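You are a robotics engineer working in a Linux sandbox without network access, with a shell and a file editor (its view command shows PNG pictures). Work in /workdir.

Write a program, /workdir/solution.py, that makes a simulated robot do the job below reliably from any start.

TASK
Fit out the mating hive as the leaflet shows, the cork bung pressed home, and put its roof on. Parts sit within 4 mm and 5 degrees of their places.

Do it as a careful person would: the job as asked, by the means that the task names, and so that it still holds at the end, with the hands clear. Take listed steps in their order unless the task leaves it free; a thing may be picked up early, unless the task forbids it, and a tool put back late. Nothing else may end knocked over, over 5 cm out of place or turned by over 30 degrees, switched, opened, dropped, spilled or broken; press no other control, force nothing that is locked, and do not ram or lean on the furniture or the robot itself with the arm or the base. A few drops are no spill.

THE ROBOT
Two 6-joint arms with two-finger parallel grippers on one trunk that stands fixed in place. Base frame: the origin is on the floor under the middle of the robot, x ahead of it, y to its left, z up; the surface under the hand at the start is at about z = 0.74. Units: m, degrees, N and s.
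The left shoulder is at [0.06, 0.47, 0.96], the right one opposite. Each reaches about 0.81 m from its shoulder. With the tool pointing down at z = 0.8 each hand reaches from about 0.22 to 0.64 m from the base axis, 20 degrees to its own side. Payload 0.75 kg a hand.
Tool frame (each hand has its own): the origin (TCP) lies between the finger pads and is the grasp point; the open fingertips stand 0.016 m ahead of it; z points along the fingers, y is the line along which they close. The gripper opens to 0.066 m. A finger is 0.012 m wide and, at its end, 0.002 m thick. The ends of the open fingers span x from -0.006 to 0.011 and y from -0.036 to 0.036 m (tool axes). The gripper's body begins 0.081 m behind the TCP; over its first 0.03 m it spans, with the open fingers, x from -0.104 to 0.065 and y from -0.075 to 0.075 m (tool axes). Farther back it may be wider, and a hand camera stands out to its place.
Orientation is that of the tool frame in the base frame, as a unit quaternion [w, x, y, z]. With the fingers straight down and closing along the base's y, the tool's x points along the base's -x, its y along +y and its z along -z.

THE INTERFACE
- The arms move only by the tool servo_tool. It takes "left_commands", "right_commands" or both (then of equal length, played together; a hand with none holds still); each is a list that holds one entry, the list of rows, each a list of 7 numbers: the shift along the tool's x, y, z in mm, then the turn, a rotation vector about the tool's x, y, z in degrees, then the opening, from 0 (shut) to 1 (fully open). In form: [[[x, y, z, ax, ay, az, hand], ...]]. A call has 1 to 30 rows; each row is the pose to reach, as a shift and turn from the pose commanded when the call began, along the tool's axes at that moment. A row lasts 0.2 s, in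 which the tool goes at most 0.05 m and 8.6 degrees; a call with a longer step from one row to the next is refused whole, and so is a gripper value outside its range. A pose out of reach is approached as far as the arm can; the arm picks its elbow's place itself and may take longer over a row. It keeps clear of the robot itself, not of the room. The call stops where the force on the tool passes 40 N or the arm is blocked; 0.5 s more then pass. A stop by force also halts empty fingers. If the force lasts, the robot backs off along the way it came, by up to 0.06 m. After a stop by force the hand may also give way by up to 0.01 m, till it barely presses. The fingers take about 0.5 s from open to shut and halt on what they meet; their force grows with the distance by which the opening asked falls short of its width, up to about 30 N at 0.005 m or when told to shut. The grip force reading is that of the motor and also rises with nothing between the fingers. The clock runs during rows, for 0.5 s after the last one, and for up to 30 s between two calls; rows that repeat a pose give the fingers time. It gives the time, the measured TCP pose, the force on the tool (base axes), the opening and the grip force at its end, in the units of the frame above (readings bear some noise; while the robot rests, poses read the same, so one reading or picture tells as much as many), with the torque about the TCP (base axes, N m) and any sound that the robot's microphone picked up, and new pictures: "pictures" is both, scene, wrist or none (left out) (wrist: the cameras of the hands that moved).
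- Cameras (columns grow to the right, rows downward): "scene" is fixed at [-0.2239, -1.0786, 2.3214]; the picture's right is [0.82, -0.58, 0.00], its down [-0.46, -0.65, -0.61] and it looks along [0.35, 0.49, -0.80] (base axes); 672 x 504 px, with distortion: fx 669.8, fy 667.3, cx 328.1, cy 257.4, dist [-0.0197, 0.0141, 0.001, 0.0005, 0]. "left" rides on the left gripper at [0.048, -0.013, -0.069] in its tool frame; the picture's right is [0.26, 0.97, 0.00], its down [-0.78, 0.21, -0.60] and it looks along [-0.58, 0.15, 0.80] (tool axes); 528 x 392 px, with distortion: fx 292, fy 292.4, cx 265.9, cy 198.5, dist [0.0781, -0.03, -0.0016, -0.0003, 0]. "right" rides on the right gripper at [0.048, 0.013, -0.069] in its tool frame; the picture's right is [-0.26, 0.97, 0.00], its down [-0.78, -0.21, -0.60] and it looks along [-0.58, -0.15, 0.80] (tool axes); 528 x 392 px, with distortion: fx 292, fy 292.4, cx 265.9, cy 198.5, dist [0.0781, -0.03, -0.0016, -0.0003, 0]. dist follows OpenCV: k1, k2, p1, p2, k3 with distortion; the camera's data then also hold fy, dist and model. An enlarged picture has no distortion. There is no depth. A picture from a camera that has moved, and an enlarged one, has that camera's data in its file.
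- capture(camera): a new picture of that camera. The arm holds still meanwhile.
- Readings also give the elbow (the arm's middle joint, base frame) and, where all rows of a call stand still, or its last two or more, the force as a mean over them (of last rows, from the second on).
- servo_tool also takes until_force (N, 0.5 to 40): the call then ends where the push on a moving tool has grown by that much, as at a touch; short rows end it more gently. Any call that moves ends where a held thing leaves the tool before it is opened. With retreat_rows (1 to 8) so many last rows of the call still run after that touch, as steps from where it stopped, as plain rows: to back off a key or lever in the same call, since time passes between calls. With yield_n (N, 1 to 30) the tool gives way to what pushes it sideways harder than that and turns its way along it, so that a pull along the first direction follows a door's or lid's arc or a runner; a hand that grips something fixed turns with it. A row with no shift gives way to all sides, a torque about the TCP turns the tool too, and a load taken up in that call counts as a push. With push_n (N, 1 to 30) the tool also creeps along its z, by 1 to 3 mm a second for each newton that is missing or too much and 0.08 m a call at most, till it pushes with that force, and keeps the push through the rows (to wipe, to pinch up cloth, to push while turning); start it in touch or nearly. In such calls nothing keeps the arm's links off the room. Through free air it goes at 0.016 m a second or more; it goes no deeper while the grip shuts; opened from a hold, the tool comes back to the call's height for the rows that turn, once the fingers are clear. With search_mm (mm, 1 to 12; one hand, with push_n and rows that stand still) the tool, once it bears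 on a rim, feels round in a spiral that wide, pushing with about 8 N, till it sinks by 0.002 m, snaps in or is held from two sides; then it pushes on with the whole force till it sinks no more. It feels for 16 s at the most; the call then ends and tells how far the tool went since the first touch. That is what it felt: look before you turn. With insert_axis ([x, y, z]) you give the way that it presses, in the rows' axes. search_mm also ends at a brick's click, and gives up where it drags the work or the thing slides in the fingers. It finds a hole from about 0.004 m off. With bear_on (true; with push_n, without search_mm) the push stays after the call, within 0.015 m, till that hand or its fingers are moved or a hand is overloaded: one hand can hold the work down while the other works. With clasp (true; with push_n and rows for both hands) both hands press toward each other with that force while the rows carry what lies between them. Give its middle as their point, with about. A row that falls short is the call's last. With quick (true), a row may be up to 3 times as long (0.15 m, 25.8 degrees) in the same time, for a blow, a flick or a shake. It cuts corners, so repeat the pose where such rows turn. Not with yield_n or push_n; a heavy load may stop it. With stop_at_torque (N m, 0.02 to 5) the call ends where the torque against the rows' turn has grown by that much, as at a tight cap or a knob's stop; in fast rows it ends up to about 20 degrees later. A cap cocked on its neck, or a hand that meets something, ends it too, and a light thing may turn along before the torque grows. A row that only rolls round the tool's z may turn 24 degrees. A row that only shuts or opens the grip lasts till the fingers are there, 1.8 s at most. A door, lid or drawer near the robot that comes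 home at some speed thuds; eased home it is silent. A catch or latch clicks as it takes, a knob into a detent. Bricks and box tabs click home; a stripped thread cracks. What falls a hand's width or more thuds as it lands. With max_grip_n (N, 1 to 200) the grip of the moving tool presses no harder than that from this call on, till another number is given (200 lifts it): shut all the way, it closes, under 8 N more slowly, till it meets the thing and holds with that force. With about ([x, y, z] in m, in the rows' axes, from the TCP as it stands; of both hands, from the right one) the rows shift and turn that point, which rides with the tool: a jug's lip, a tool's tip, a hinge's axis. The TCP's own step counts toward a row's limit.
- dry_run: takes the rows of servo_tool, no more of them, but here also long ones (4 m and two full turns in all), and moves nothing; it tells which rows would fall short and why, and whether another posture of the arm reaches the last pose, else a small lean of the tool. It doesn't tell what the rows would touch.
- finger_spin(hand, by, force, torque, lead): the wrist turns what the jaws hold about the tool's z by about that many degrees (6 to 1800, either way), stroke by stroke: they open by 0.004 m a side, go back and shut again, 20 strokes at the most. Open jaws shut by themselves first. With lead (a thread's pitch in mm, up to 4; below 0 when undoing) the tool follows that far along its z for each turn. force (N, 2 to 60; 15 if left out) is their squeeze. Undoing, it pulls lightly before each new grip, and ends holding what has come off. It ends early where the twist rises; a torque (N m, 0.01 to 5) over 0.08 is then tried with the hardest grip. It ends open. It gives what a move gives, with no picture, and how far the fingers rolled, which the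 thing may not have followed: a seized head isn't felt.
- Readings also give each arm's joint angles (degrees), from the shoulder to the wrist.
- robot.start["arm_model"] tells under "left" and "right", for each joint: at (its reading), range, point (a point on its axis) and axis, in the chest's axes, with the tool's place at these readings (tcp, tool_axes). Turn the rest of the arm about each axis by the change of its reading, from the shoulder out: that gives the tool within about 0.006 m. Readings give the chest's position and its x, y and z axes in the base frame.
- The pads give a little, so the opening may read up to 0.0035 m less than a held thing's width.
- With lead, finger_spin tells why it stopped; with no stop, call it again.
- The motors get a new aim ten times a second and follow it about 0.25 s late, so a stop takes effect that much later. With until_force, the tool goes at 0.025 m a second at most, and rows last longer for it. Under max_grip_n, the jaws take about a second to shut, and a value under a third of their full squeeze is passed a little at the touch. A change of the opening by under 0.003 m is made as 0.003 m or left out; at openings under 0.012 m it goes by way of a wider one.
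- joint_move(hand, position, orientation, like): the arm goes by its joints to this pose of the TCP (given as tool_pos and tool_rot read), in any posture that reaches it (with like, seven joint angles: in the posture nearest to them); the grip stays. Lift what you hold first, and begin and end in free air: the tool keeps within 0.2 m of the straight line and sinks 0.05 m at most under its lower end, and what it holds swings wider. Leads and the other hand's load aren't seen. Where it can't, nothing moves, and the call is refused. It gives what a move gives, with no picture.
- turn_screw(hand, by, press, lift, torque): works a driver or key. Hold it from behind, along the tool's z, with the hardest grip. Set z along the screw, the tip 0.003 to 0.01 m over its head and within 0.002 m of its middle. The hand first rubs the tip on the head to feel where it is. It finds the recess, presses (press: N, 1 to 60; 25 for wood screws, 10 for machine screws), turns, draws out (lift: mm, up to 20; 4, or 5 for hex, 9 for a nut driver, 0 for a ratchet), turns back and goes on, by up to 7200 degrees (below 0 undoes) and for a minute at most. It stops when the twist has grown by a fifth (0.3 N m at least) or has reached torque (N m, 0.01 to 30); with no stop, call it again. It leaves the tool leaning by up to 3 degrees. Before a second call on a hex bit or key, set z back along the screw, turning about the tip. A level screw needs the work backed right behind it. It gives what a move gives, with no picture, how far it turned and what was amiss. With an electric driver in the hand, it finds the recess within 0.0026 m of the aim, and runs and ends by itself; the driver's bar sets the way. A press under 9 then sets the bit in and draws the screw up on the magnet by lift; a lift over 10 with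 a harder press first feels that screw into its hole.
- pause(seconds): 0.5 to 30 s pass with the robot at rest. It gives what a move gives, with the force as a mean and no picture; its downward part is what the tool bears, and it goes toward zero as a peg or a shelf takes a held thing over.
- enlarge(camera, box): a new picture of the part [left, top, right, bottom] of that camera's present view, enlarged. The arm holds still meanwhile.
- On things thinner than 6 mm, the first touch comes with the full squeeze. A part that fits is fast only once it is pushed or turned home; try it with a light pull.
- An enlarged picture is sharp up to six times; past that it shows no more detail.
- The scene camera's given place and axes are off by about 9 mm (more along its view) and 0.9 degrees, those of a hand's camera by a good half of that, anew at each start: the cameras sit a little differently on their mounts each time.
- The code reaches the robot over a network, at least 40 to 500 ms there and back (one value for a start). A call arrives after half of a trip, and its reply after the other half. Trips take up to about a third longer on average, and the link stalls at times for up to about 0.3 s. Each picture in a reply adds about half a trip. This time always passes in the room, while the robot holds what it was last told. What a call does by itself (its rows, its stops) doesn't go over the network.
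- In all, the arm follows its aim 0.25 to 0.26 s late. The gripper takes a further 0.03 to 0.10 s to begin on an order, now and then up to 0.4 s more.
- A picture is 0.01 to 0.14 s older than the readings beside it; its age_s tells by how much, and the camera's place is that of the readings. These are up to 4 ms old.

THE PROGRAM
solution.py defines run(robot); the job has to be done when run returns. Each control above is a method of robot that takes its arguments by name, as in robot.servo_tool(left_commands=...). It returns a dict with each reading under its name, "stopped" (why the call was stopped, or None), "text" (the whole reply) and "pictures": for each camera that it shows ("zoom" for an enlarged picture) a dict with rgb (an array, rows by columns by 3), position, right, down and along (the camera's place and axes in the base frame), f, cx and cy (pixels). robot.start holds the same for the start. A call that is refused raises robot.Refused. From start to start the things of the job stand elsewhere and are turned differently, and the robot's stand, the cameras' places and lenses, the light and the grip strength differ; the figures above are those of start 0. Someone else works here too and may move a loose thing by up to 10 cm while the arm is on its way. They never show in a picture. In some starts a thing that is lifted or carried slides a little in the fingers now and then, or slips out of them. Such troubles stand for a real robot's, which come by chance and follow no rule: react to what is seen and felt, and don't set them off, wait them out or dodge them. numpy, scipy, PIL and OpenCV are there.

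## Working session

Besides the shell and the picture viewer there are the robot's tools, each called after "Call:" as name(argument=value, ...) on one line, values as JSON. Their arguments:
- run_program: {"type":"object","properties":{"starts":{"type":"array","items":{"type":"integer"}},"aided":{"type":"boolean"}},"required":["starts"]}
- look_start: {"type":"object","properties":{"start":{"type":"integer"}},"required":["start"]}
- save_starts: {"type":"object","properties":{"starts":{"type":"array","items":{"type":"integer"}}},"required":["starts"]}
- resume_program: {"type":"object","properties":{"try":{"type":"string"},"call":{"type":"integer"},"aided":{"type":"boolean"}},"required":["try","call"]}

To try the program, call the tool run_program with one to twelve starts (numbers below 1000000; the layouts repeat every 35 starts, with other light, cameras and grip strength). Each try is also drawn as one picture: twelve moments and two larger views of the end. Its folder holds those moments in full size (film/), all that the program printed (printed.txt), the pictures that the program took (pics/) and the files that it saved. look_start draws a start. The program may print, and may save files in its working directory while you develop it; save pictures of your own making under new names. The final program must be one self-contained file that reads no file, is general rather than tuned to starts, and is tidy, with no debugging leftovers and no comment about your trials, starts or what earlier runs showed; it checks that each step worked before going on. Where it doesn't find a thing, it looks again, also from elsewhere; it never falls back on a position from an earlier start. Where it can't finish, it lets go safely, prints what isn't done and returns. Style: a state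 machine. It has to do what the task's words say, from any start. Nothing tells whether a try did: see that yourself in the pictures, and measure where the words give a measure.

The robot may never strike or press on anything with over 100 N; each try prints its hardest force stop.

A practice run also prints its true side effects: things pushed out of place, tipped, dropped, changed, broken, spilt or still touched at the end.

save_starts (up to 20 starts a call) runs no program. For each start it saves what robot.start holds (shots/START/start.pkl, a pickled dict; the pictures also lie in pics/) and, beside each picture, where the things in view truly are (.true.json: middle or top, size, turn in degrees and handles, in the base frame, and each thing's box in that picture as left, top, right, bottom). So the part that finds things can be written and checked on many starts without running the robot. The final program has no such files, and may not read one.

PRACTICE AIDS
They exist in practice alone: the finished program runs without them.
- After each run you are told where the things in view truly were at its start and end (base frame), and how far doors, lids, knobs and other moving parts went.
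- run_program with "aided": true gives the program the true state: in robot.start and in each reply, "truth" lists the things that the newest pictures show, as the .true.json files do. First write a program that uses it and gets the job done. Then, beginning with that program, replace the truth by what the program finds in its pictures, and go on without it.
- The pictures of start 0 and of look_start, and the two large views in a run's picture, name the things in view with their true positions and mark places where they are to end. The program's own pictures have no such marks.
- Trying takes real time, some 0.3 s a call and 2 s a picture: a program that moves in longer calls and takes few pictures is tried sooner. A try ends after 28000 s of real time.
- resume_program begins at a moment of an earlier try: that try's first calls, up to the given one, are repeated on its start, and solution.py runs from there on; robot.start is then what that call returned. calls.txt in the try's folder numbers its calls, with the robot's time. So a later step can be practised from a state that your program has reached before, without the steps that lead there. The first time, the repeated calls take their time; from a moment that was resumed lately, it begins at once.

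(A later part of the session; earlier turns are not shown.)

```bash
cd /workdir && grep -v "  pic" runs/018_start157/log.txt | cut -c1-200 | head -90
```

```text
   2    7.2     swing right off [ 0.6  0.2 -0.3 -1.3  0.2  1.1] 
   4    8.4 calibrate right True ['0.88/1', '0.88/2', '0.88/5'] [-2.2  0.9  5.3 -0.2 -0.2  0.1] 
   5    8.4 look_down [ 520 -620  440    0    0] missing [box, roof, stand, crown board, block, feeder, slide, cage, float, float, cork] (12.1s)
   6   26.1     swing left off [-0.3  0.2  0.1  0.6  0.  -0.4] 
   8   27.3 calibrate left True ['0.79/1', '0.79/2', '0.79/5'] [-0.7 -1.1  6.1  0.1 -0.1 -0.3] 
  10   27.3 FOUND stand [387.6 261.7 740. ] vs truth [-5.5  4.7  0.2] tilt 0/0
  11   27.3 FOUND crown board [541.1 495.7 740. ] vs truth [-0.9  1.8 -0.1] tilt 0/0
  12   27.3 FOUND cork [525.3 142.3 740. ] vs truth [-9.7  1.3 -0.2] tilt 0/0
  12   27.3 look_down [520 400 440   0   0] missing [box, roof, block, feeder, slide, cage, float, float] (13.3s)
  13   44.4     swing left off [-0.   0.4 -0.2  0.2  0.4 -0.2] 
  16   45.5 FOUND box [535.3 -71.2 739.9] vs truth [-4.7  3.4  0.1] tilt 0/0
  17   45.5 FOUND feeder [ 320.7 -154.2  739.9] vs truth [-5.5  4.6 -0.1] tilt 0/1
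  17   45.5 look_down [520 130 440   0   0] missing [roof, block, slide, cage, float, float] (15.4s)
  18   63.8     swing right off [-0.1 -0.4  0.7  0.3 -0.1 -0.3] 
  21   65.0 FOUND roof [ 556.1 -285.4  740.2] vs truth [-25.3  28.8   0.2] tilt 0/2
  23   65.0 FOUND slide [ 271.5 -359.3  741. ] vs truth [-0.2 31.5 10.7] tilt 52/23
  24   65.0 FOUND cage [ 438.8 -486.7  740. ] vs truth [-25.7  31.9   0.5] tilt 0/1
  25   65.0 FOUND float [ 283.6 -463.4  740. ] vs truth [-25.3  33.4   0. ] tilt 0/1
  25   65.0 look_down [ 520 -370  440    0    0] missing [box, block, float] (18.3s)
  26   86.6     swing right off [ 0.2 -0.   0.1 -0.3 -0.1  0. ] 
  29   87.7 FOUND box [508.2 -51.2 740.2] vs truth [-30.5  22.9   0.5] tilt 0/1
  30   87.7 FOUND float [ 330.  -267.2  740.1] vs truth [-30.8  21.8   0.1] tilt 0/0
  30   87.7 look_down [ 520 -120  440    0    0] missing [block, feeder] (9.4s)
  31  102.1     swing right off [ 0.1  0.  -0.1 -0.1 -0.3  0.1] 
  33  103.2 look_down [ 400. -620.  340.   25.    0.] missing [block, feeder] (2.6s)
  35  116.4     swing left off [ 0.3  0.2 -0.3 -0.3 -0.2 -0. ] 
  37  117.5 look_down [400. 400. 340.  25.   0.] missing [block, feeder] (3.2s)
  38  123.7     swing left off [-0.4 -0.   0.6  0.7 -0.2 -1. ] 
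  40  124.8 look_down [400. 130. 340.  25.   0.] missing [block, feeder] (2.5s)
  41  130.2     swing right off [ 0.3 -0.4  0.2  0.1  0.1  0.1] 
  44  131.4 FOUND feeder [ 313.2 -134.4  740.2] vs truth [-12.7  24.6   0.2] tilt 0/0
  44  131.4 look_down [ 400. -370.  340.   25.    0.] missing [block] (3.6s)
  45  138.2     swing right off [ 0.  -0.   0.1 -0.1 -0.2 -0.2] 
  47  139.3 look_down [ 400. -120.  340.   25.    0.] missing [block] (2.4s)
  49  150.9     swing right off [-0.3  0.2 -0.1  0.6  0.1 -0.2] 
  51  152.0 look_down [ 620. -620.  380.  -25.    0.] missing [block] 
  54  165.2     swing left off [-0.2  0.3 -0.7  0.1  0.3  0.1] 
  56  166.3 look_down [620. 400. 380. -25.   0.] missing [block] 
  57  171.0     swing left off [-0.1  0.2 -0.5  0.9  0.4 -0.5] 
  59  172.2 look_down [620. 130. 380. -25.   0.] missing [box, block] (4.7s)
  60  179.9     swing right off [ 0.3 -0.1  0.1 -0.4  0.1  0.3] 
  62  181.0 look_down [ 620. -370.  380.  -25.    0.] missing [box, block] (4.5s)
  63  188.4     swing right off [ 0.1 -0.1  0.5 -0.2  0.1  0.2] 
  65  189.5 look_down [ 620. -120.  380.  -25.    0.] missing [box, block] (4.5s)
  66  198.3     swing right off [ 0.1  0.3  0.1 -0.3 -0.4  0.1] 
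  68  199.4 look_down [ 460. -620.  400.  -30.    0.] missing [box, block] 
  69  204.6     swing left off [-0.1  0.1  0.   0.   0.1  0.1] 
  71  205.8 look_down [460. 400. 400. -30.   0.] missing [box, block] (2.7s)
  72  211.4     swing left off [ 0.2  0.1 -0.1 -0.1 -0.   0.1] 
  74  212.5 look_down [460. 130. 400. -30.   0.] missing [box, block] (4.6s)
  75  220.0     swing right off [-0.2 -0.1  0.2  0.4  0.1 -0. ] 
  78  221.1 FOUND block [ 330.2 -370.8  740.1] vs truth [-9.7 26.1  0.6] tilt 0/0
  78  221.1 look_down [ 460. -370.  400.  -30.    0.] missing [box] (5.1s)
  79  229.3     swing right off [ 0.1  0.   0.1  0.  -0.1  0.4] 
  82  230.4 FOUND box [518.3 -41.7 739.9] vs truth [-22.1  32.8   0.2] tilt 0/0
  82  230.4 look_down [ 460. -120.  400.  -30.    0.] missing [] (4.5s)
  83  237.5     swing left off [ 0.  -0.   0.2 -0.1 -0.1 -0.1] 
  86  238.6 FOUND stand [395.8 246.  740.1] vs truth [  2.6 -10.7   0.4] tilt 0/0
  86  238.6 look_down [395.3 246.3 440.    0.    0. ] missing [feeder] (5.6s)
  88  255.6     swing left off [ 0.1 -0.2 -0.  -0.3 -0.2 -0.1] 
  90  256.7 look_down [395.3 246.3 340.   25.    0. ] missing [feeder] 
  93  271.2     swing right off [ 0.2  0.3 -0.6 -0.   0.2 -0.3] 
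  95  272.3 look_down [ 520 -620  440    0    0] missing [feeder] 
  98  286.5     swing left off [-0.3  0.2 -0.3  0.1  0.1  0.1] 
 100  287.6 look_down [520 400 440   0   0] missing [feeder] (2.1s)
 101  292.7     swing left off [-0.  -0.1  0.1  0.4 -0.1  0. ] 
 104  293.8 FOUND box [547.6 -83.5 740. ] vs truth [ 7.4 -8.8  0.2] tilt 0/0
 105  293.8 FOUND feeder [ 335.8 -169.6  740. ] vs truth [  9.6 -10.8  -0. ] tilt 0/1
 105  293.8 look_down [520 130 440   0   0] missing [] (6.5s)
 105  293.8 PLAN feeder 0.4 R12>box 
 105  293.8 STAGE (array([400., -20.]), []) (17.9s)
 105  293.8 == reach box 
 107  327.5     swing right off [-0.3  0.5 -1.6 -0.   0.9 -0.1] 
 109  328.6 == recover box Lost(box)
 110  331.8 == seek box 
 111  338.3     swing left off [-0.   0.   0.  -0.1 -0.1 -0.1] 
 113  339.4 PLAN feeder 0.5 R12>box 
 113  339.4 STAGE (array([400., -20.]), []) (20.7s)
 113  339.4 == reach box 
 114  363.5     swing right off [ 0.1 -0.2  0.1 -0.  -0.  -0. ] 
 116  364.6 == recover box Lost(box)
 118  370.5 == seek box 
 119  372.6     swing left off [-0.1 -0.1 -0.3  0.4 -0.2 -0.2] 
 121  373.7 PLAN feeder 0.5 R12>box 
 121  373.7 STAGE (array([400., -20.]), []) (19.2s)
 121  373.7 == reach box 
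 122  396.2     swing right off [-0.1 -0.2  0.1  0.2 -0.   0. ] 
 124  397.3 == recover box Lost(box)
 126  403.0 == seek box 
 127  405.3     swing left off [ 0.1  0.2 -0.2 -0.   0.3  0.1] 
```

```bash
cd /workdir && cat src/d_belief.py src/h_find.py
```

```text
# ----------------------------------------------------------------------------------------- belief

class Belief:
    """A Kalman filter over small corrections to a tree of poses."""
    SIZE = 200

    def __init__(self):
        self.covariance, self.nodes = np.zeros((self.SIZE, self.SIZE)), []

    def enrol(self, node, covariance):
        start = self.nodes[-1].slot.stop if self.nodes else 0
        node.belief, node.slot = self, slice(start, start + len(covariance))
        self.covariance[node.slot, node.slot] = covariance
        self.nodes.append(node)

    def correct(self, node, camera, match, noise):
        """Take in a match of the node as the camera sees it, which bears this further noise."""
        J, P, total = node.seen_from(camera)[1], self.covariance, np.zeros(self.SIZE)
        gain = P @ J.T @ np.linalg.inv(np.eye(6) + match.information @ (J @ P @ J.T + noise))
        for _ in range(3):
            off = log6(inv(camera.pose @ match.pose) @ node.pose) - J @ total
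            step = gain @ (match.pull - match.information @ off) - total
            total += step
            for each in self.nodes:
                each.nudge(step[each.slot])
        P -= gain @ match.information @ J @ P
        P[:] = (P + P.T) / 2


class Node:
    """A pose relative to a parent node, or to the base frame."""

    def __init__(self, belief, parent, local, covariance):
        self.parent, self.local = parent, local
        belief.enrol(self, covariance)

    @property
    def pose(self):
        return self.parent.pose @ self.local if self.parent else self.local

    def sensitivity(self):
        return np.eye(6)

    def nudge(self, step):
        self.local = self.local @ exp6(step)

    def jacobian(self):
        J = adjoint(inv(self.local)) @ self.parent.jacobian() if self.parent else np.zeros((6, Belief.SIZE))
        J[:, self.slot] += self.sensitivity()
        return J

    def seen_from(self, other):
        """This pose in the other node's frame, with its Jacobian."""
        if other is None:
            return self.pose, self.jacobian()
        M = inv(other.pose) @ self.pose
        return M, self.jacobian() - adjoint(inv(M)) @ other.jacobian()

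    def doubt(self, other):
        J = self.seen_from(other)[1]
        return J @ self.belief.covariance @ J.T

    def loosen(self, covariance, keep=1.0):
        P = self.belief.covariance
        P[self.slot] *= keep
        P[:, self.slot] *= keep
        P[self.slot, self.slot] += covariance


def spread_in(frame, length, angle):
    """Like spread, with the deviations along and about the axes of a frame other than the twist's own."""
    return adjoint(frame) @ spread(length, angle) @ adjoint(frame).T


class Site(namedtuple('Site', 'base local gates')):
    """A place for a thing, in another thing or else in the base frame.

    The gates are the heights over it at which the thing, on its way down, enters something narrow."""

    @property
    def pose(self):
        return self.base.pose @ self.local if self.base else self.local

    @property
    def bases(self):
        return [self.base] + self.base.bases if self.base else []

    @property
    def rise(self):
        return max(self.gates, default=20) + 12


class Thing(Node):
    def __init__(self, belief, name, kind):
        super().__init__(belief, None, EYE4, np.zeros((6, 6)))
        self.name, self.kind, self.shape = name, kind, kind.shape
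        self.site = self.holder = None
        self.missed = False         # by the latest picture that should have shown it
        self.sightline = np.zeros(3)    # along which that picture was taken

    @property
    def known(self):
        return bool(self.holder or self.site and (not self.site.base or self.site.base.known))

    @property
    def bases(self):
        """What the thing rests in, what that rests in, and so on."""
        return self.site.bases if self.site else []

    @property
    def whereabouts(self):
        return self.site._replace(local=self.local) if self.site else Site(None, self.pose, ())

    def play(self, size):
        """Covariance of a slip in the fingers, or of a push where the thing rests, of about this size."""
        if self.holder:
            return spread_in(inv(self.local) @ PINCH, size * np.array([1, 0.2, 1]), size * np.array([0.4, 1.5, 0.4]))
        lift = min(size, 5) * (0.6 if self.site.base or self.pose[2, 2] < 0.99 else 0.05)
        return spread_in(pose(rotation=self.pose[:3, :3].T), (size, size, lift), (lift, lift, size))

    def rest(self, site, size):
        self.site, self.holder, self.missed = site, None, False
        self.parent, self.local = site.base, site.local
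        self.loosen(self.play(size), keep=0)

    def forget(self):
        self.local = self.pose
        self.site = self.holder = self.parent = None

    def hold(self, arm, grip):
        self.site, self.holder = None, arm
        self.parent, self.local = arm.tool, inv(grip.tool)
        self.loosen(self.play(1.5), keep=0)


# ---------------------------------------------------------------------------------------- finding

class Chart:
    """A picture redrawn as seen from straight above, for any height over the bench."""
    RIM = 45

    def __init__(self, view, camera, screens, area, step):
        self.view, self.step, self.levels, self.wood = view, step, {}, view.wood()
        self.x, self.y = np.meshgrid(*(np.arange(low - self.RIM * step, high + self.RIM * step, step) for low, high in area))
        self.back, free = inv(camera), np.ones(view.rgb.shape[:2], np.uint8)
        for shape, M in screens:
            for corners, _ in shape.solids:
                points = apply(M, corners)
                if points[:, 2].max() > 20:
                    cv2.fillConvexPoly(free, cv2.convexHull(np.clip(view.pixels(points), -9000, 9000).astype(np.int32)), 0)
        self.free = cv2.erode(free, np.ones((5, 5), np.uint8), borderValue=0).astype(np.float32)
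        self.rgb = cv2.GaussianBlur(view.rgb.astype(np.float32), (0, 0), 0.35 * step * view.focal / (camera[2, 3] - BENCH))

    def moved(self, camera):
        """What takes a pose in the chart to where it is, now that the camera is believed to be here."""
        return camera @ self.back

    def layer(self, height, key):
        """For one height: where the view is free, the edginess in a direction (0 to 7), or the likeness to a paint."""
        if height not in self.levels:
            uv = self.view.pixels(apply(self.back, np.dstack([self.x, self.y, np.full(self.x.shape, BENCH + height)])))
            flat, free = View(View.read(self.rgb, uv)), View.read(self.free, uv)
            flat.faint = 0.02
            self.levels[height] = {'free': free, 'tint': flat.tones - self.wood, **{k: free * b for k, b in enumerate(flat.bins())}}
        level = self.levels[height]
        if key not in level:
            level[key] = level['free'] * likeness(level['tint'], key)
        return level[key]

    def mean(self, points, keys):
        """The mean of these layers at the points, for every shift of the points over the chart."""
        rows, columns = np.array(self.x.shape) - 2 * self.RIM
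        total, free = np.zeros((2, rows, columns), np.float32)
        heights = np.round((points[:, 2] - BENCH) / (4 * self.step)) * 4 * self.step
        for (u, v), height, key in zip(np.round(points[:, :2] / self.step).astype(int) + self.RIM, heights, keys):
            total += self.layer(height, key)[v:v + rows, u:u + columns]
            free += self.layer(height, 'free')[v:v + rows, u:u + columns]
        return total / np.maximum(free, 0.7 * len(points))

    def candidates(self, shape, rest, span):
        """The merits and poses of the likeliest places of a shape that lies on the bench at a heading within the span."""
        T = on_bench(shape, rest, 0, 0, 0)
        eyes = apply(inv(T), [(0, 0, 9000), (3000, 0, 9000), (-3000, 0, 9000), (0, 3000, 9000), (0, -3000, 9000)])
        index = shape.showing(eyes[0])
        outside = (shape.points + shape.n1 + shape.n2)[index]
        covered = np.any([shape.hides(outside, eye) for eye in eyes[1:]], 0)
        index = index[~covered & (np.abs(shape.tangents[index] @ T[2, :3]) < 0.75)]
        run, spots = np.cumsum(shape.lengths[index]), shape.spots()
        index = index[np.searchsorted(run, np.linspace(0, run[-1], 60, endpoint=False))]
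        headings, merits = np.arange(0, span, np.degrees(3 * self.step / shape.radius)), []
        for heading in headings:
            T = on_bench(shape, rest, 0, 0, heading)
            tangents = shape.tangents[index] @ T[:3, :3].T
            directions = np.round(np.arctan2(tangents[:, 0], -tangents[:, 1]) * 8 / np.pi).astype(int) % 8
            merits.append(self.mean(apply(T, shape.points[index]), directions)
                          + 0.3 * sum(self.mean(apply(T, points), [paint] * len(points)) for paint, points in spots.items()))
        best, facing = np.max(merits, 0), np.argmax(merits, 0)
        x, y = (a[self.RIM:-self.RIM, self.RIM:-self.RIM] for a in (self.x, self.y))
        return [(best.flat[k], on_bench(shape, rest, x.flat[k], y.flat[k], headings[facing.flat[k]])) for k in peaks(best, 6)]


class Finder:
    """Finds things whose places are not known, in pictures from above."""
    BENCH_AREA = (240, 800), (-850, 680)
    STATIONS = (-620, 400, 130, -370, -120)
    ROUNDS = ((520, 440, 0, 0), (400, 340, 25, 0.02), (620, 380, -25, 0.04),   # x, distance, heading, lenience
              (460, 400, -30, 0.04), (660, 340, 25, 0.06), (340, 360, -10, 0.06))
    SURE = {'box': 0.53, 'stand': 0.53, 'roof': 0.64, 'crown board': 0.58, 'block': 0.56, 'slide': 0.54, 'cork': 0.46}

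    def __init__(self, cell, eyes):
        self.cell, self.eyes = cell, eyes

    def missing(self):
        """The things that are not known and stand in nothing else, the largest first."""
        return sorted((thing for thing in self.cell.things if not (thing.site or thing.holder)), key=lambda thing: -thing.shape.radius)

    def wanted(self):
        """The missing things that the job cannot do without."""
        return [thing for thing in self.missing() if thing is not self.cell.block]

    def assembly(self, thing):
        """The shape of a thing together with what rests in it."""
        inside = [part for part in self.cell.things if part.parent is thing]
        solids = [(apply(part.local, corners), paint) for part in inside for corners, paint in part.shape.solids]
        return Shape(thing.shape.solids + solids, thing.shape.marks, 4) if inside else thing.shape

    def try_at(self, name, view, shape, T, size):
        """The match of a shape near a pose, if it is well in view and of the right colour; and first its merit."""
        M, screens = inv(self.eyes.cameras[name].pose) @ T, self.eyes.screens(name)
        covariance = spread_in(inv(T) @ shift(*apply(T, shape.middle)[0]), size * np.array([1, 1, 1.5]), size * np.array([0.8, 0.8, 1]))
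        match = view.match(shape, M, covariance, screens)
        if match:
            share = len(view.samples(shape, match.pose, screens)) / len(shape.showing(inv(match.pose)[:3, 3]))
            spots = {paint: apply(match.pose, points) for paint, points in shape.spots().items()}
            spots = {paint: points[~hidden(points, np.zeros(3), screens)] for paint, points in spots.items()}
            colours = [view.painted(points, paint) if len(points) else 0 for paint, points in spots.items()]
            if share > (0.55 if shape.radius > 60 else 0.75) and max(colours) > 0.1:
                return match.score + 0.2 * sum(colours), match
        return 0, None

    def spot(self, name, chart, thing, lenience):
        """Search a chart for a thing, and enlarge the best candidate. Tell whether the thing is there."""
        shape, camera, needed = self.assembly(thing), self.eyes.cameras[name], self.SURE.get(thing.name, 0.5) - lenience
        candidates = []
        for rest in thing.kind.rests + thing.kind.falls:
            folds = len(thing.kind.symmetry) if abs(rest[2, 2]) > 0.99 else 1
            candidates += chart.candidates(shape, rest, 360 / folds if folds < 3 else 1)
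        tries = [chart.moved(camera.pose) @ T for merit, T in sorted(candidates, key=lambda c: -c[0]) if merit > 0.33]
        tries = [T for T in tries if clearance(apply(T, shape.middle), 0.0, self.cell.bodies()) > 3][:4]
        if thing.shape.radius > 70 and len(thing.kind.symmetry) == 1:
            tries += [T @ turn('z', 180) for T in tries[:2]]
        _, match = max((self.try_at(name, chart.view, shape, T, chart.step + 1) for T in tries), key=lambda t: t[0], default=(0, None))
        if match and match.score > needed - 0.08:
            view = self.eyes.shoot(name, apply(match.pose, shape.corners), 15)
            tries = [(camera.pose @ match.pose, 1.5)] + [(T, 3) for T in lookalikes(thing, camera.pose @ match.pose)]
            _, match = max((self.try_at(name, view, shape, *each) for each in tries), key=lambda t: t[0])
            if match and match.score > needed:
                thing.rest(Site(None, settled(thing, camera.pose @ match.pose), ()), 60)
                self.eyes.accept(name, thing, shape, match)
                if thing is self.cell.stand:
                    self.sort_bars(name, view)
                return True
        return False

    def scan(self, name, x, y, reach, lenience):
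        """Take a picture; follow the big things in it or give them up, and search this part of it for the missing ones."""
        view, charts, absent = self.eyes.shoot(name), {}, set()
        for thing in self.cell.things:
            if thing.site and not thing.site.base and thing.shape.radius > 60:
                in_view = view.shows(apply(thing.seen_from(self.eyes.cameras[name])[0], thing.shape.probes)).mean() > 0.55
                if in_view and self.eyes.follow(name, view, thing) is False:
                    thing.forget()
        area = [np.clip((middle - reach, middle + reach), *limits) for middle, limits in zip((x, y), self.BENCH_AREA)]
        for thing in self.missing():
            step = 4.0 if thing.shape.radius > 100 else 1.8
            if step not in charts:
                charts[step] = Chart(view, self.eyes.cameras[name].pose, self.eyes.screens(name), area, step)
            if thing.name not in absent and not self.spot(name, charts[step], thing, lenience):
                absent.add(thing.name)
        self.cell.bound_room()

    def look_down(self, x, y, distance, heading, lenience):
        arm = self.cell.arms[int(y < 0)]
        arm = arm.other if arm.held else arm
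        self.eyes.overlook(arm, np.array([x, y, BENCH]), distance, heading)
        if not arm.calibrated:
            self.eyes.calibrate(arm)
        self.scan(arm.side, x, y, 0.7 * distance, lenience)

    def search(self, near=None):
        """Look for the missing things, first near this point, then all over the bench and from other sides."""
        views = [(x, y, *rest) for x, *rest in self.ROUNDS for y in self.STATIONS]
        nearby = [] if near is None else [(*near[:2], *rest) for _, *rest in self.ROUNDS[:2]]
        for k, view in enumerate(nearby + views):
            if self.wanted() or self.missing() and k < (len(nearby) or len(views) / 2):
                with suppress(Stuck):
                    self.look_down(*view)

    def sort_bars(self, name, view):
        """Tell the excluder from the frames beside it in the stand by its red bar."""
        hanging = [thing for thing in self.cell.parts if thing.parent is self.cell.stand]
        if len(hanging) == len(STAND_SLOTS):
            back, bar = inv(self.eyes.cameras[name].pose), np.c_[np.zeros(9), np.arange(-40, 41, 10), np.zeros(9)]
            sites = sorted((thing.site for thing in hanging), key=lambda site: -view.painted(apply(back @ site.pose, bar), 'red'))
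            for thing, site in zip(hanging, sites):
                thing.rest(site, 0.8)

    def survey(self):
        """Find everything. The excluder and the frames hang in the stand, which gets a second look from straight above."""
        stand, hanging = self.cell.stand, [thing for thing in self.cell.parts if thing.name in ('excluder', 'frame')]
        for thing, x in zip(hanging, STAND_SLOTS):
            thing.rest(Site(stand, shift(x, 0, BAR_TOP), STAND_GATES), 0.8)
        self.search()
        if stand.known:
            stand.forget()
            self.search(stand.pose[:3, 3])
        self.cell.bound_bench()


def lookalikes(thing, T):
    """The other ways in which a flat thing may lie at the same spot: on its other face, or end for end."""
    if len(thing.kind.rests) == 1 or len(thing.kind.symmetry) > 1:
        return []
    (x, y, _), heading = apply(T, thing.shape.middle)[0], np.degrees(np.arctan2(T[1, 0], T[0, 0]))
    poses = [on_bench(thing.shape, rest, x, y, heading + flip) for rest in thing.kind.rests + thing.kind.falls for flip in (0, 180)]
    return [other for other in poses if apart(other, T)[1] > 12]


def settled(thing, T):
    """The pose nearest to T in which the thing lies on the bench."""
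    up = min((rest[2, :3] for rest in thing.kind.rests + thing.kind.falls), key=lambda up: norm(up - T[2, :3]))
    if abs(up[2]) < 0.99:
        up = T[2, :3]
    axis = np.cross(T[:3, :3] @ up, UP)
    rotation = pose(rotation=Rotation.from_rotvec(axis).as_matrix() @ T[:3, :3])
    return on_bench(thing.shape, rotation, *apply(T, thing.shape.middle)[0, :2], 0)
```

```bash
cd /workdir && cat src/f_cell.py
```

```text
# ------------------------------------------------------------------------------------------- cell

ROOM, SLACK = 4.5, 2.0      # between a finger and a thing before it is taken, and once it is let go
GRAZE = 2.5                 # by which the balls round a hand may cut into a body before the hand itself does
OVERHEAD = BENCH + 145      # over all the job's things, wherever they may have been pushed to


class Stuck(Exception):
    """No way was found to do something."""


class Cell:
    """The arms and things on the bench, and free ways between them."""

    def __init__(self, robot):
        self.robot, self.belief, kinds = robot, Belief(), catalogue()
        self.arms = left, right = [Arm(robot, self.belief, side) for side in ('left', 'right')]
        left.other, right.other = right, left
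        self.things = [Thing(self.belief, name, kinds[name]) for name in ['box', 'stand', 'block'] + [step[0] for step in STEPS]]
        self.box, self.stand, self.block, *self.parts = self.things
        self.fitted, self.backs, self.room, self.corner = [], [570.0, 700.0], [], None
        self.bound_room()

    def bound_room(self):
        """Whatever else stands on the bench stands behind the job's things, so keep in front of them."""
        for thing in self.things:
            if thing.site:
                side = int(thing.pose[1, 3] < 250)
                self.backs[side] = max(self.backs[side], apply(thing.pose, thing.shape.corners)[:, 0].max() + 20)
        solids = [cuboid(200, 1200, -1200, 1200, 600, BENCH), cuboid(-200, 140, -300, 300, 600, 1000)]
        for x, (y0, y1, top) in zip(self.backs, ((260, 1200, 970), (-1200, 260, 1120))):
            solids.append(prism([(x, BENCH), (x + 0.3 * (top - BENCH), top), (1200, top), (1200, BENCH)], 1, y0, y1))
        self.room = [(Shape([(solid, 'room')], gap=2000), EYE4) for solid in solids]

    def bound_bench(self):
        """The bench is sure to reach as far to the front and to the right as the things on it do."""
        self.corner = np.vstack([apply(T, shape.corners)[:, :2] for shape, T in self.bodies()] + [(400, -620)]).min(0)

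    def come_to_rest(self):
        """An arm creeps on a little after a move, so wait and read it again."""
        if any(arm.creeping for arm in self.arms):
            reply = self.robot.pause(seconds=0.5)
            for arm in self.arms:
                arm.read(reply)
                arm.creeping = False

    def task(self):
        """The part that is to be fitted next, and its site."""
        name, base, local = STEPS[len(self.fitted)]
        things = [thing for thing in self.parts if thing.name == name and thing not in self.fitted]
        site = Site(next(thing for thing in self.things if thing.name == base), local, things[0].kind.gates)
        return min(things, key=lambda thing: apart(thing.pose, site.pose)[0]), site

    def bodies(self, *but):
        return [(thing.shape, thing.pose) for thing in self.things if thing.known and thing not in but]

    def obstacles(self, arm):
        return self.room + self.bodies(arm.held) + arm.other.bodies()

    @staticmethod
    def gaps(arm, q, bodies, opening=None):
        """The clearance of an arm and of what it holds at each set of readings."""
        return clearance(*arm.laden_balls(q, opening), bodies, 40.0)

    def widest_opening(self, arm, T, width, most=OPEN):
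        """How far the jaws may be open at T and just over it, for a grip of this width."""
        q, bodies = arm.solve(shift(z=[0, 8, 16, 28]) @ T), self.obstacles(arm)
        openings = np.minimum(width + 2 * np.array([OPEN, 14, 10, 7, ROOM]), min(most, OPEN))
        return max(openings, key=lambda opening: min(self.gaps(arm, q, bodies, opening).min(), 9))

    def route(self, arm, goal, opening, rooms=(22, 9)):
        """Waypoints of a way to these readings with one of these rooms all round, or None."""
        bodies = self.obstacles(arm)
        first, last = self.gaps(arm, np.array([arm.q, goal]), bodies, opening)
        if last < -GRAZE - 1:
            return None

        def free(path, room):
            fine = subdivided(np.vstack([arm.q, path]), 12, 4)
            gain = room / 11 * np.arange(len(fine))
            needed = np.minimum(room, np.minimum(first + gain, last + gain[::-1]) - 2)
            return (self.gaps(arm, fine, bodies, opening) >= needed).all()

        def lifted(q):
            T = arm.frames(q)[2]
            inward = (arm.shoulder - T)[:2, 3] / norm((arm.shoulder - T)[:2, 3])
            steps = [(0, 0), (50, 0), (40, 60), (110, 0), (110, 90), (180, 60), (200, 160), (40, 180)]
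            tries = arm.solve(np.array([shift(*(back * inward), up) @ T for up, back in steps]))
            return [via for k, via in enumerate(tries) if k == 0 or np.isfinite(strain(via))]

        def price(path):
            centres, radii = arm.laden_balls(path[:2], opening)
            low = np.maximum(0, OVERHEAD - (centres[..., 2] - radii).min(1)).sum()
            return row_shares(np.vstack([arm.q, path]), 30, 8).sum() + low * min(far / 1000, 0.2)

        far = norm((arm.frames(goal)[2] - arm.tool.pose)[:2, 3])
        paths = sorted((np.array([a, b, goal]) for a in lifted(arm.q) for b in lifted(goal)), key=price)
        random = np.random.default_rng(0)
        paths += [np.insert(path, 1, (path[0] + path[1]) / 2 + random.normal(0, (25, 15, 15, 20, 20, 40)), 0) for path in paths]
        return next((path for room in rooms for path in paths if np.isfinite(strain(path[1:-2])).all() and free(path, room)), None)

    def travel(self, arm, T, opening=OPEN):
        """Take the tool to T, with the jaws open if they are empty. The other arm makes way if need be."""
        goal, jaws = arm.solve(T), None if arm.held else opening
        path = self.route(arm, goal, jaws, (22,))
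        if path is None or not arm.other.held and self.gaps(arm, goal, arm.other.bodies(), jaws) < 39:
            if not arm.other.held:
                self.park(arm.other)
            path = self.route(arm, goal, jaws)
        if path is None:
            raise Stuck(f'no free way for the {arm.side} arm')
        arm.swing(path, jaws)

    def stand_aside(self, arm, point):
        """Swing an arm with what it holds away from a point, so that the other hand's camera gets a free view."""
        heading, back, up = grid(np.array([10, -15, -40]) * arm.sign, (0, 80, 160), (20, 80))
        tools = arm.shoulder @ turn('z', heading) @ shift(-back, 0, up) @ turn('z', -arm.q[0]) @ inv(arm.shoulder) @ arm.tool.pose
        q, far = arm.solve(tools), norm(tools[:, :2, 3] - point[:2], axis=1)
        self.travel(arm, tools[(strain(q) - self.gaps(arm, q, self.obstacles(arm)) / 2 - far / 40).argmin()])

    def park(self, arm):
        goal = arm.solve(shift(240, 560 * arm.sign, 1080) @ turn('y', -15) @ DOWN)
        path = self.route(arm, goal, OPEN)
        if path is None:
            raise Stuck(f'the {arm.side} arm cannot withdraw')
        if norm(arm.q - goal) > 5:
            arm.swing(path, None if arm.held else OPEN)


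class Eyes:
    """The cameras. A look enlarges a thing and corrects the belief by what the picture shows."""
    GOOD, FAINT = 0.42, {'cork': 0.08}      # the score of a match that counts, and an allowance for wood on wood

    def __init__(self, cell):
        self.cell, pictures = cell, cell.robot.start['pictures']
        self.lenses = {arm.side: View.of(pictures[arm.side]) for arm in cell.arms}
        self.cameras = {arm.side: arm.camera for arm in cell.arms}

    def screens(self, name, *but):
        """All that may hide something from a camera, in that camera's frame."""
        bodies = self.cell.bodies(*but) + [body for arm in self.cell.arms for body in arm.bodies(fingers_only=arm.side == name)]
        back = inv(self.cameras[name].pose)
        return [(shape, back @ T) for shape, T in bodies]

    def shoot(self, name, points=None, margin=0.0):
        """A new picture; an enlarged one if these points, in the camera's frame, fill less than the whole."""
        self.cell.come_to_rest()
        lens, width = self.lenses[name], np.inf
        if points is not None:
            uv, scale = lens.pixels(points), lens.focal / np.median(points[:, 2])
            span = ((np.ptp(uv, axis=0) + 2 * margin * scale) / lens.size).max()
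            width = max(span, 1 / 6, scale / 3.5)
        if width > 0.85:
            picture = self.cell.robot.capture(camera=name)['pictures'][name]
        else:
            half = width * lens.size / 2
            centre = np.clip((uv.min(0) + uv.max(0)) / 2, half, lens.size - half)
            box = np.r_[centre - half, centre + half].round().astype(int).tolist()
            picture = self.cell.robot.enlarge(camera=name, box=box)['pictures']['zoom']
        return View.of(picture)

    def accept(self, name, node, shape, match, noise=0.0):
        """Correct the belief by a match. Errors of the model itself count as noise, most of all along the view."""
        middle = apply(match.pose, shape.middle)[0]
        ray = match.pose[:3, :3].T @ middle / norm(middle)
        noise = noise + spread_in(shift(*shape.middle), 0.15, 0.1 + 6 / shape.radius)
        noise[:3, :3] += np.outer(ray, ray) * (0.12 * norm(middle) / shape.radius) ** 2
        self.cell.belief.correct(node, self.cameras[name], match, noise)

    def calibrate(self, arm):
        """Find how a hand's camera sits, from its open fingers."""
        shape = Shape([solid for side in (-1, 1) for solid in finger_solids(side, arm.opening / 2)], gap=1)
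        view, doubt = self.shoot(arm.side), arm.tool.doubt(arm.camera)
        silhouette = View(np.maximum(view.rgb, 55), view.focal, view.centre)
        matches = [silhouette.match(shape, shift(z=depth) @ inv(arm.camera.local), doubt, []) for depth in (-8, 0, 8)]
        match = max(filter(None, matches), key=lambda match: match.score, default=None)
        if match and match.score > 0.62:
            self.accept(arm.side, arm.tool, shape, match)
            arm.calibrated = True

    def follow(self, name, view, thing):
        """Match a thing in a picture: True if it is found, False if it is missing, None if too little of it is in view."""
        camera, screens = self.cameras[name], self.screens(name, thing)
        M, doubt = thing.seen_from(camera)[0], thing.doubt(camera) + spread(0.3, 0.2)
        if thing.shape.lengths[view.samples(thing.shape, M, screens)].sum() < 40 + thing.shape.radius:
            return None
        slip, thing.sightline = thing.play(5), camera.pose[:3, :3] @ M[:3, 3] / norm(M[:3, 3])
        good = self.GOOD - self.FAINT.get(thing.name, 0) + np.interp(np.sqrt(np.trace(doubt[:3, :3])), (4, 12), (0, 0.08))
        near, far = (view.match(thing.shape, M, covariance, screens) for covariance in (doubt, doubt + slip))
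        if near and (near.score < good or surprise(M, near.pose, doubt) > 30):
            near = None
        if far and far.score > max(self.GOOD + 0.08, near.score - 0.03 if near else 0):
            if not near or far.evidence > near.evidence + min(0.15, 0.06 + surprise(M, far.pose, doubt) / 1500):
                thing.loosen(slip)
                near = far
        thing.missed = not near
        if near:
            own = thing.holder and thing.holder.side == name    # a hand's own camera sees a slip only end on
            self.accept(name, thing, thing.shape, near, thing.play(1) if own else 0.0)
        return bool(near)

    def look(self, name, thing, *others):
        """Enlarge the thing, and follow it and the others in that picture. The result is as that of follow."""
        M = thing.seen_from(self.cameras[name])[0]
        index = self.lenses[name].samples(thing.shape, M, self.screens(name, thing))
        if thing.shape.lengths[index].sum() < 40 + thing.shape.radius:
            return None
        others = [other for other in others if other and other.known]
        margin = 3 * np.sqrt(np.trace(thing.doubt(self.cameras[name])[:3, :3])) + (35 if others else 12)
        view = self.shoot(name, apply(M, thing.shape.points[index]), margin)
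        for other in others:
            self.follow(name, view, other)
        return self.follow(name, view, thing)

    def overlook(self, arm, point, distance, heading=0):
        """Bring an arm's camera high over a point, to look down on it as steeply as the arm allows."""
        ahead = np.degrees(np.arctan2(*(point - arm.shoulder[:3, 3])[1::-1])) + heading
        swerve, pitch, scale, roll = grid((-40, -20, 0, 20, 40), (84, 76, 68, 60, 50, 40), (0.85, 1, 1.2), (-30, 0, 30))
        aimed = shift(*point) @ turn('z', ahead + swerve - 90) @ turn('x', -90 - pitch) @ shift(z=-distance * scale)
        tools = aimed @ turn('z', roll + 15 * arm.sign) @ turn('x', -4) @ inv(arm.camera.local)
        q = arm.solve(tools)
        cost = strain(q) + (90 - pitch) / 12 + np.abs(swerve) / 60 + np.abs(roll) / 60 + 4 * np.abs(scale - 1)
        cost[(tools[:, 2, 3] < BENCH + 170) | (self.cell.gaps(arm, q, self.cell.room, OPEN) < 30)] = np.inf
        if np.isinf(cost.min()):
            raise Stuck(f'the {arm.side} arm cannot look there')
        self.cell.travel(arm, tools[cost.argmin()])

    def inspect(self, thing):
        """Bring a free hand's camera to a good view of a thing, and tell whether the thing is seen there."""
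        views = [(*self.vantage(arm, thing, [thing.pose]), arm) for arm in self.cell.arms if not arm.held]
        for _, T, arm in sorted(views, key=lambda view: view[0]):
            if T is not None:
                self.cell.travel(arm, T)
                seen = self.look(arm.side, thing, *thing.bases[::-1])
                if seen is not None:
                    return seen
        return False

    def vantage(self, arm, thing, poses, later=()):
        """The cost and the tool pose of the best view for an arm's camera on a thing at these poses.

        The bodies in later stand about then. A slip in the fingers shows best along their line of closing,
        and a thing at rest is best seen from another side than last time."""
        target = np.mean([apply(T, thing.shape.middle)[0] for T in poses], 0)
        heading, pitch, distance, roll = grid(np.arange(0, 360, 15), (22, 35, 50, 65), (210, 290, 380, 480, 600), (-40, 0, 40, 180))
        aimed = shift(*target) @ turn('z', heading - 90) @ turn('x', -90 - pitch) @ shift(z=-distance)
        cameras = aimed @ turn('z', roll + 180) @ turn('x', -8)
        tools = cameras @ inv(arm.camera.local)
        q = arm.solve(tools)
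        cost = strain(q) + distance / 250 + 3 * np.maximum(0, 2.3 * thing.shape.radius / distance - 1) + np.abs(q - arm.q).sum(1) / 400
        weight, direction = (-4, thing.holder.tool.pose[:3, 1]) if thing.holder else (3, thing.sightline)
        cost += weight * (aimed[:, :3, 2] @ direction) ** 2
        cost[tools[:, 2, 3] < BENCH + 130] = np.inf
        keep = np.argsort(cost)[:min(350, np.isfinite(cost).sum())]
        screens = self.cell.bodies(thing) + arm.other.bodies() + list(later)
        if len(keep):
            keep = keep[self.cell.gaps(arm, q[keep], self.cell.obstacles(arm) + list(later), OPEN) > 30]
        if not len(keep):
            return np.inf, None
        probes = thing.shape.probes[::1 + len(thing.shape.probes) // 50]
        eyes = np.repeat(cameras[keep, :3, 3], len(probes), 0)
        for T in poses:
            seen = ~hidden(np.tile(apply(T, probes), (len(keep), 1)), eyes, screens + [(thing.shape, T)])
            cost[keep] -= 2 / len(poses) * np.log(seen.reshape(len(keep), -1).mean(1) + 0.02)
        best = keep[cost[keep].argmin()]
        return cost[best], tools[best]
```

```bash
cd /workdir && cat src/e_arm.py
```

```text
# ------------------------------------------------------------------------------------------- arms

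UPPER, BEND, FORE, HAND = 305.8, 11.22, 300.0, 200.0
OPEN, HOVER = 66.0, 45.0
DEAR = 25.0         # the least cost of a posture that draws on a safety margin
LOWEST, HIGHEST = np.array([-100, -60, 31, -125, 18, -168]), np.array([100, 66, 150, 125, 120, 168])


def joint_frames(q):
    """The frames of the six joints, after each has turned, and the tool's, from the shoulder."""
    frames = [turn('z', q[..., 0])]
    for link, axis, angle in ((0, 'y', q[..., 1] + BEND), (UPPER, 'y', q[..., 2] - BEND), (FORE, 'z', q[..., 3]),
                              (0, 'y', q[..., 4]), (0, 'z', q[..., 5])):
        frames.append(frames[-1] @ shift(z=link) @ turn(axis, angle))
    return frames + [frames[-1] @ shift(z=HAND)]


def joint_angles(T):
    """Joint angles, elbow up, for a tool pose from the shoulder; the arm is straight where it falls short."""
    wrist = T[..., :3, 3] - HAND * T[..., :3, 2]
    far = norm(wrist, axis=-1)
    bend = np.arccos(np.clip((far ** 2 - UPPER ** 2 - FORE ** 2) / (2 * UPPER * FORE), -1, 1))
    lift = np.arccos(wrist[..., 2] / far) - np.arctan2(FORE * np.sin(bend), UPPER + FORE * np.cos(bend))
    swing, lift, bend = np.degrees([np.arctan2(wrist[..., 1], wrist[..., 0]), lift, bend])
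    M = inv(turn('z', swing) @ turn('y', lift + bend)) @ T
    hand = np.degrees([np.arctan2(M[..., 1, 2], M[..., 0, 2]), np.arccos(np.clip(M[..., 2, 2], -1, 1)),
                       np.arctan2(M[..., 2, 1], -M[..., 2, 0])])
    return np.stack([swing, lift - BEND, bend + BEND, *hand], -1)


def weight_on_joints(frames):
    """Roughly the share of its greatest gravity torque that each joint bears."""
    elbow, wrist, hand = frames[2][..., :3, 3], frames[3][..., :3, 3], (frames[6] @ shift(-15, 0, -90))[..., :3, 3]
    centres = [hand * 0, (elbow + wrist + hand) / 3, (wrist + hand) / 2, hand, hand, hand]
    arms = [np.cross(centre - frame[..., :3, 3], (0, 0, -1)) for centre, frame in zip(centres, frames)]
    return np.stack([(arm * frame[..., :3, axis]).sum(-1) / most for arm, frame, axis, most in
                     zip(arms, frames, (2, 1, 1, 2, 1, 2), (1, 500, 350, 110, 110, 110))], -1)


def strain(q):
    """A cost that grows near the ends of the joints' ranges."""
    room = np.minimum(q - LOWEST, HIGHEST - q)
    return 2 * (np.maximum(0, 1 - room / (20, 10, 14, 40, 15, 15)) ** 2).sum(-1) + reserve((-room / (9, 3, 6, 9, 4, 4)).max(-1))


def reserve(share):
    """The cost of drawing on this share of a safety margin: so high that any other way is preferred."""
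    return np.where(share <= 0, 0, np.where(share < 1, DEAR * (1 + 2 * share), np.inf))


def finger_section(z):
    """Extent along x, and along y beyond the pinched face, of a finger at this z of the tool."""
    levels = (-82, -53, -44, -36, 16)
    return [np.interp(z, levels, v) for v in ((-23, -25, -23.5, -21.1, -2.4), (22, 29, 26, 18.1, 8),
                                              (9, 6.6, 5.7, 4.9, -0.5), (28, 26, 25, 24, 0.5))]


def finger_solids(side, half_opening, fat=0.0):
    def section(z):
        x0, x1, y0, y1 = finger_section(z)
        return cuboid(x0 - fat, x1 + fat, side * (half_opening + y0 - fat), side * (half_opening + y1 + fat), z, z + fat)
    return [(np.vstack([section(16), section(-36)]), 'black'),
            (np.vstack([section(z) for z in (-36, -44, -53, -82)]), 'plain')]


@lru_cache(maxsize=None)
def finger_balls(opening):
    """Points all over both fingers."""
    points = []
    for z in (16, 13, 10, 7, 3, -1, -6, -11, -17, -23, -29, -36, -44, -53, -65):
        x0, x1, y0, y1 = finger_section(z)
        points += [(x, side * (opening / 2 + y), z) for x in np.linspace(x0, x1, 3 if z > -15 else 4) for y in (y0, y1) for side in (-1, 1)]
    return np.array(points)


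class Joints(Node):
    """The pose that the motors' readings give, corrected for each joint's offset and its give under weight."""

    def __init__(self, belief, parent, readings):
        self.parent, self.readings, self.errors = parent, readings, np.zeros(12)
        root = np.diag([0.3, 0.45, 0.3, 1.9, 1.4, 1.9, 0, 0.15, 0.15, 0.25, 0.2, 0.1])
        root[0, 3] = -0.5           # the waist's offset partly makes up for the forearm's
        belief.enrol(self, root @ root.T)
        self.nudge(0)

    def error(self, q):
        return self.errors[:6] + self.errors[6:] * weight_on_joints(joint_frames(q))

    def nudge(self, step):
        self.errors += step
        self.local = joint_frames(self.readings + self.error(self.readings))[-1]

    def sensitivity(self):
        frames = joint_frames(self.readings + self.error(self.readings))
        J = np.radians([adjoint(inv(frames[-1]) @ frame)[:, 3 + axis] for frame, axis in zip(frames, (2, 1, 1, 2, 1, 2))]).T
        return np.c_[J, J * weight_on_joints(frames)]


class Stopped(Exception):
    """The robot cut a move short."""


class Arm:
    """One arm. It aims past each joint's friction, and learns how far from every free move."""
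    SWAY = spread(0.4, 0.12)

    def __init__(self, robot, belief, side):
        self.robot, self.side, self.sign = robot, side, 1 if side == 'left' else -1
        model = robot.start['arm_model'][side]
        self.shoulder = shift(*1000 * (np.array(robot.start['chest position']) + model['point'][1]))
        tool = self.tool_reading(robot.start)
        self.mount = inv(tool) @ camera_reading(robot.start['pictures'][side])
        self.base = Node(belief, None, self.shoulder, spread(2.5, 0.28))
        self.joints = Joints(belief, self.base, joint_angles(inv(self.shoulder) @ tool))
        self.flange = Node(belief, self.joints, EYE4, spread(1.3, 0.15))
        self.tool = Node(belief, self.flange, EYE4, self.SWAY)
        self.camera = Node(belief, self.tool, self.mount, spread((3, 3, 7), 0.4))
        self.opening, self.jaws = 1000 * robot.start[side + '_opening'], OPEN
        self.other = self.held = self.grip = None
        self.calibrated = self.creeping = False
        self.wider, self.play_doubt = np.zeros(6), np.tile(np.diag([0.5, 0.02]), (6, 1, 1))
        self.aim = self.q + self.play(self.q)[0]
        self.fingers = [Shape(finger_solids(side, 0, 0.7), gap=50) for side in (-1, 1)]
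        y = -13 * self.sign
        self.palm = Shape([(cuboid(*size), 'hand') for size in (
            (-20, 20, -73, 73, -101, -72), (-30, 30, -30, 30, -215, -100), (-106, -20, -24, 24, -133, -90),
            (20, 66, y - 9, y + 9, -88, -66))], gap=50)
        self.link = Shape([(cuboid(-28, 28, -35, 35, -30, FORE), 'link')], gap=100)
        self.palm_balls = np.array([(0, v, -87, 24) for v in range(-56, 57, 28)] + [(0, 0, z, 38) for z in range(-125, -210, -25)]
                                   + [(-82, v, -111, 32) for v in (-8, 8)] + [(-45, 0, -115, 22), (55, y, -77, 16), (32, y, -80, 12)], float)

    # -- where the arm is, and where it would be

    @property
    def q(self):
        return self.joints.readings

    def tool_reading(self, reply):
        w, x, y, z = reply[self.side + '_tool_rot']
        return pose(1000 * np.array(reply[self.side + '_tool_pos']), Rotation.from_quat([x, y, z, w]).as_matrix())

    def read(self, reply):
        q = joint_angles(inv(self.shoulder) @ self.tool_reading(reply))
        keep = np.exp(-norm(q - self.q) / 40)
        self.tool.local = exp6(keep * log6(self.tool.local))
        self.tool.loosen((1 - keep ** 2) * self.SWAY, keep)
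        self.joints.readings, self.opening = q, 1000 * reply[self.side + '_opening']
        self.joints.nudge(0)

    def frames(self, q):
        """Upper arm, forearm and tool as they truly stand at these readings."""
        frames = joint_frames(q + self.joints.error(q))
        return self.base.local @ frames[1], self.base.local @ frames[2], self.base.local @ frames[6] @ self.flange.local @ self.tool.local

    def solve(self, T):
        """The readings at which the tool truly is at T."""
        q = joint_angles(inv(self.base.local) @ T @ inv(self.flange.local @ self.tool.local))
        return q - self.joints.error(q - self.joints.errors[:6])

    def hand_bodies(self, tool, opening):
        return [(shape, tool @ shift(y=side * opening / 2)) for shape, side in zip(self.fingers, (-1, 1))] + [(self.palm, tool)]

    def bodies(self, q=None, fingers_only=False):
        upper, fore, tool = self.frames(self.q if q is None else q)
        hand = self.hand_bodies(tool, self.opening)
        return hand[:2] if fingers_only else hand + [(self.link, upper), (self.link, fore)]

    def hand_balls(self, opening):
        """Centres and radii of balls that cover the hand, in the tool's frame."""
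        tips = finger_balls(round(opening))
        return np.vstack([tips, self.palm_balls[:, :3]]), np.r_[np.zeros(len(tips)), self.palm_balls[:, 3] + 3]

    def balls(self, q, opening):
        (upper, fore, tool), (hand, radii) = self.frames(q), self.hand_balls(opening)
        along = shift(z=np.arange(0, FORE, 50))[:, :3, 3]
        centres = np.concatenate([apply(tool, hand), apply(fore, along), apply(upper, along[2:])], -2)
        return centres, np.r_[radii, np.full(2 * len(along) - 2, 47)]

    def laden_balls(self, q, opening=None):
        """Balls that cover the arm at each set of readings, with points all over what it holds."""
        centres, radii = self.balls(q, self.opening if opening is None else opening)
        if self.held:
            probes = apply(self.frames(q)[2] @ self.held.local, self.held.shape.probes)
            centres, radii = np.concatenate([centres, probes], -2), np.r_[radii, np.zeros(probes.shape[-2])]
        return centres, radii

    # -- moving

    def play(self, q):
        """Middle and half width of the band of (aim - reading) within which each joint sticks."""
        lean = np.sin(np.radians(q[1] + BEND)) - 0.5
        return (np.array([0, -1.38 - 1.2 * lean, -0.46, 0, 0.1, 0]),
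                np.array([0.19, 1.19 + 0.62 * lean, 0.47, 0.14, 0.24, 0.13]) + self.wider)

    def learn(self, miss, way, travel):
        """Correct the notions of the aim and of the play from how far the driven joints missed."""
        for j in range(6):
            P, h = self.play_doubt[j], np.array([1.0, -way[j]])
            P += np.diag([0.002 + (0.004 * travel) ** 2, 0.0002])
            if way[j]:
                gain = P @ h / (h @ P @ h + 0.015 + min(0.06, (0.01 * travel) ** 2))
                self.aim[j] += gain[0] * miss[j]
                self.wider[j] = np.clip(self.wider[j] + gain[1] * miss[j], -0.12, 0.4)
                P -= np.outer(gain, h @ P)

    def distrust_aim(self):
        self.play_doubt[:, 0, 0] += 0.5

    def send(self, aims, jaws, **options):
        """Play the aims as rows, in as few calls as they fit, and return the last reply."""
        poses = joint_frames(np.vstack([self.aim, aims]))[-1]
        first = 0
        while first < len(aims):
            twists = np.array([log6(inv(poses[first]) @ T) for T in poses[first + 1:first + 31]])
            count = int(np.cumprod(norm(twists[:, 3:], axis=1) < 2.9).sum())
            rows = np.c_[twists[:count, :3], np.degrees(twists[:count, 3:]), np.clip(jaws[first:first + count] / OPEN, 0, 1)]
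            reply = self.robot.servo_tool(**{self.side + '_commands': [rows.tolist()]}, **options)
            first += count
            self.aim, self.jaws, self.creeping = np.array(aims[first - 1]), jaws[first - 1], True
            for arm in (self, self.other):
                arm.read(reply)
            if reply['stopped']:
                self.aim = self.q + self.play(self.q)[0]
                self.distrust_aim()
                raise Stopped(reply['stopped'])
        return reply

    def drive(self, path, jaws=None, free=True, hold=1):
        """Lead the readings through the path, one row for each of its points. The jaws narrow early and widen late."""
        start = q = self.q
        aim, aims, way = self.aim, [], np.zeros(6)
        for goal in path:
            middle, half = self.play(goal)
            step = np.sign(goal - q) * (np.abs(goal - q) > 0.06)
            if not aims:
                aim = q + middle + np.where(step != 0, step * half, np.clip(aim - q - middle, -half, half))
                aims.append(aim)
            aim = np.where(step != 0, goal + middle + step * half, aim)
            q, way = np.where(step != 0, goal, q), np.where(step != 0, step, way)
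            aims.append(aim)
        aims = subdivided(np.vstack([self.aim, aims, [aim] * hold]), 46, 8)
        jaws = self.jaws if jaws is None else jaws
        self.send(aims, np.where(2 * np.arange(1, len(aims) + 1) < len(aims), min(jaws, self.jaws), jaws))
        if free:
            self.learn(self.q - q, way, norm(q - start))

    def swing(self, waypoints, jaws=None):
        """Go through joint-space waypoints, starting and ending gently."""
        fine = subdivided(np.vstack([self.q, waypoints]), 4, 1)
        fine = np.vstack([self.q, fine])
        effort = np.r_[0, np.cumsum(row_shares(fine, *((26, 6) if self.held else (36, 7.2))))]
        count = int(effort[-1] + 2.5)
        speed = np.minimum(1, np.minimum(np.arange(count) + 0.8, np.arange(count)[::-1] + 0.4) / 2)
        marks = effort[-1] * np.cumsum(speed) / speed.sum()
        self.drive(np.stack([np.interp(marks, effort, angle) for angle in fine.T], 1), jaws)

    def glide(self, T, step=12.0, **options):
        """Take the tool along a straight line to T, at about step a row."""
        length, angle = apart(self.tool.pose, T)
        count = int(max(length / step, angle / 4) + 1.5)
        shares = np.linspace(0, 1, count + 1)[1:]
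        path = self.solve(between(self.tool.pose, T, shares + 0.15 * np.sin(np.pi * shares) * shares))
        if (path[:, 2] < BEND + 8).any():
            raise Stopped('out of reach')
        self.drive(path, **options)

    def miss(self, T):
        """How far the held thing, or else the fingertips, are at worst from where the pose T would have them."""
        points = apply(self.held.local, self.held.shape.corners) if self.held else cuboid(-15, 15, -15, 15, -15, 15)
        return norm((apply(self.tool.pose, points) - apply(T, points)) * (1, 1, 0.5), axis=1).max()

    def settle(self, T, tolerance=0.7, tries=6):
        """Nudge the tool until it is at T; the tolerance grows with each try."""
        for k in range(tries):
            if self.miss(T) < tolerance + 0.08 * k:
                return
            self.glide(T)

    def has(self, grip):
        """Whether the shut jaws stand as far apart as they would on this grip."""
        return max(grip.width - 5.5, 0.3) < self.opening < grip.width + 3

    def push(self, force):
        """Push straight down with this force, and tell whether something was heard to snap in."""
        axis = self.tool.pose[2, :3] * -1
        reply = self.send(np.tile(self.aim, (15, 1)), np.full(15, self.jaws), push_n=force, insert_axis=axis.tolist())
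        self.aim = self.q + self.play(self.q)[0]
        self.distrust_aim()
        return 'snap' in reply['text']

    def set_jaws(self, opening, rows=2):
        self.send(np.tile(self.aim, (rows, 1)), np.full(rows, float(opening)))


def row_shares(path, length, angle):
    """How many rows of this length or angle each step of a joint-space path needs."""
    tools = joint_frames(path)[-1]
    steps = inv(tools[:-1]) @ tools[1:]
    turned = np.degrees(np.arccos(np.clip((np.trace(steps, axis1=1, axis2=2) - 2) / 2, -1, 1)))
    return np.max([norm(steps[:, :3, 3], axis=1) / length, turned / angle, np.abs(np.diff(path, axis=0)).max(1) / (1.3 * angle)], 0)


def subdivided(path, length, angle):
    """The path, less its first point, with steps no larger than this length and angle at the tool."""
    return np.vstack([np.linspace(a, b, int(n) + 2)[1:] for a, b, n in zip(path, path[1:], row_shares(path, length, angle))])


def camera_reading(picture):
    axes = np.c_[picture['right'], picture['down'], picture['along']]
    return pose(1000 * np.array(picture['position']), Rotation.from_matrix(axes).as_matrix())
```

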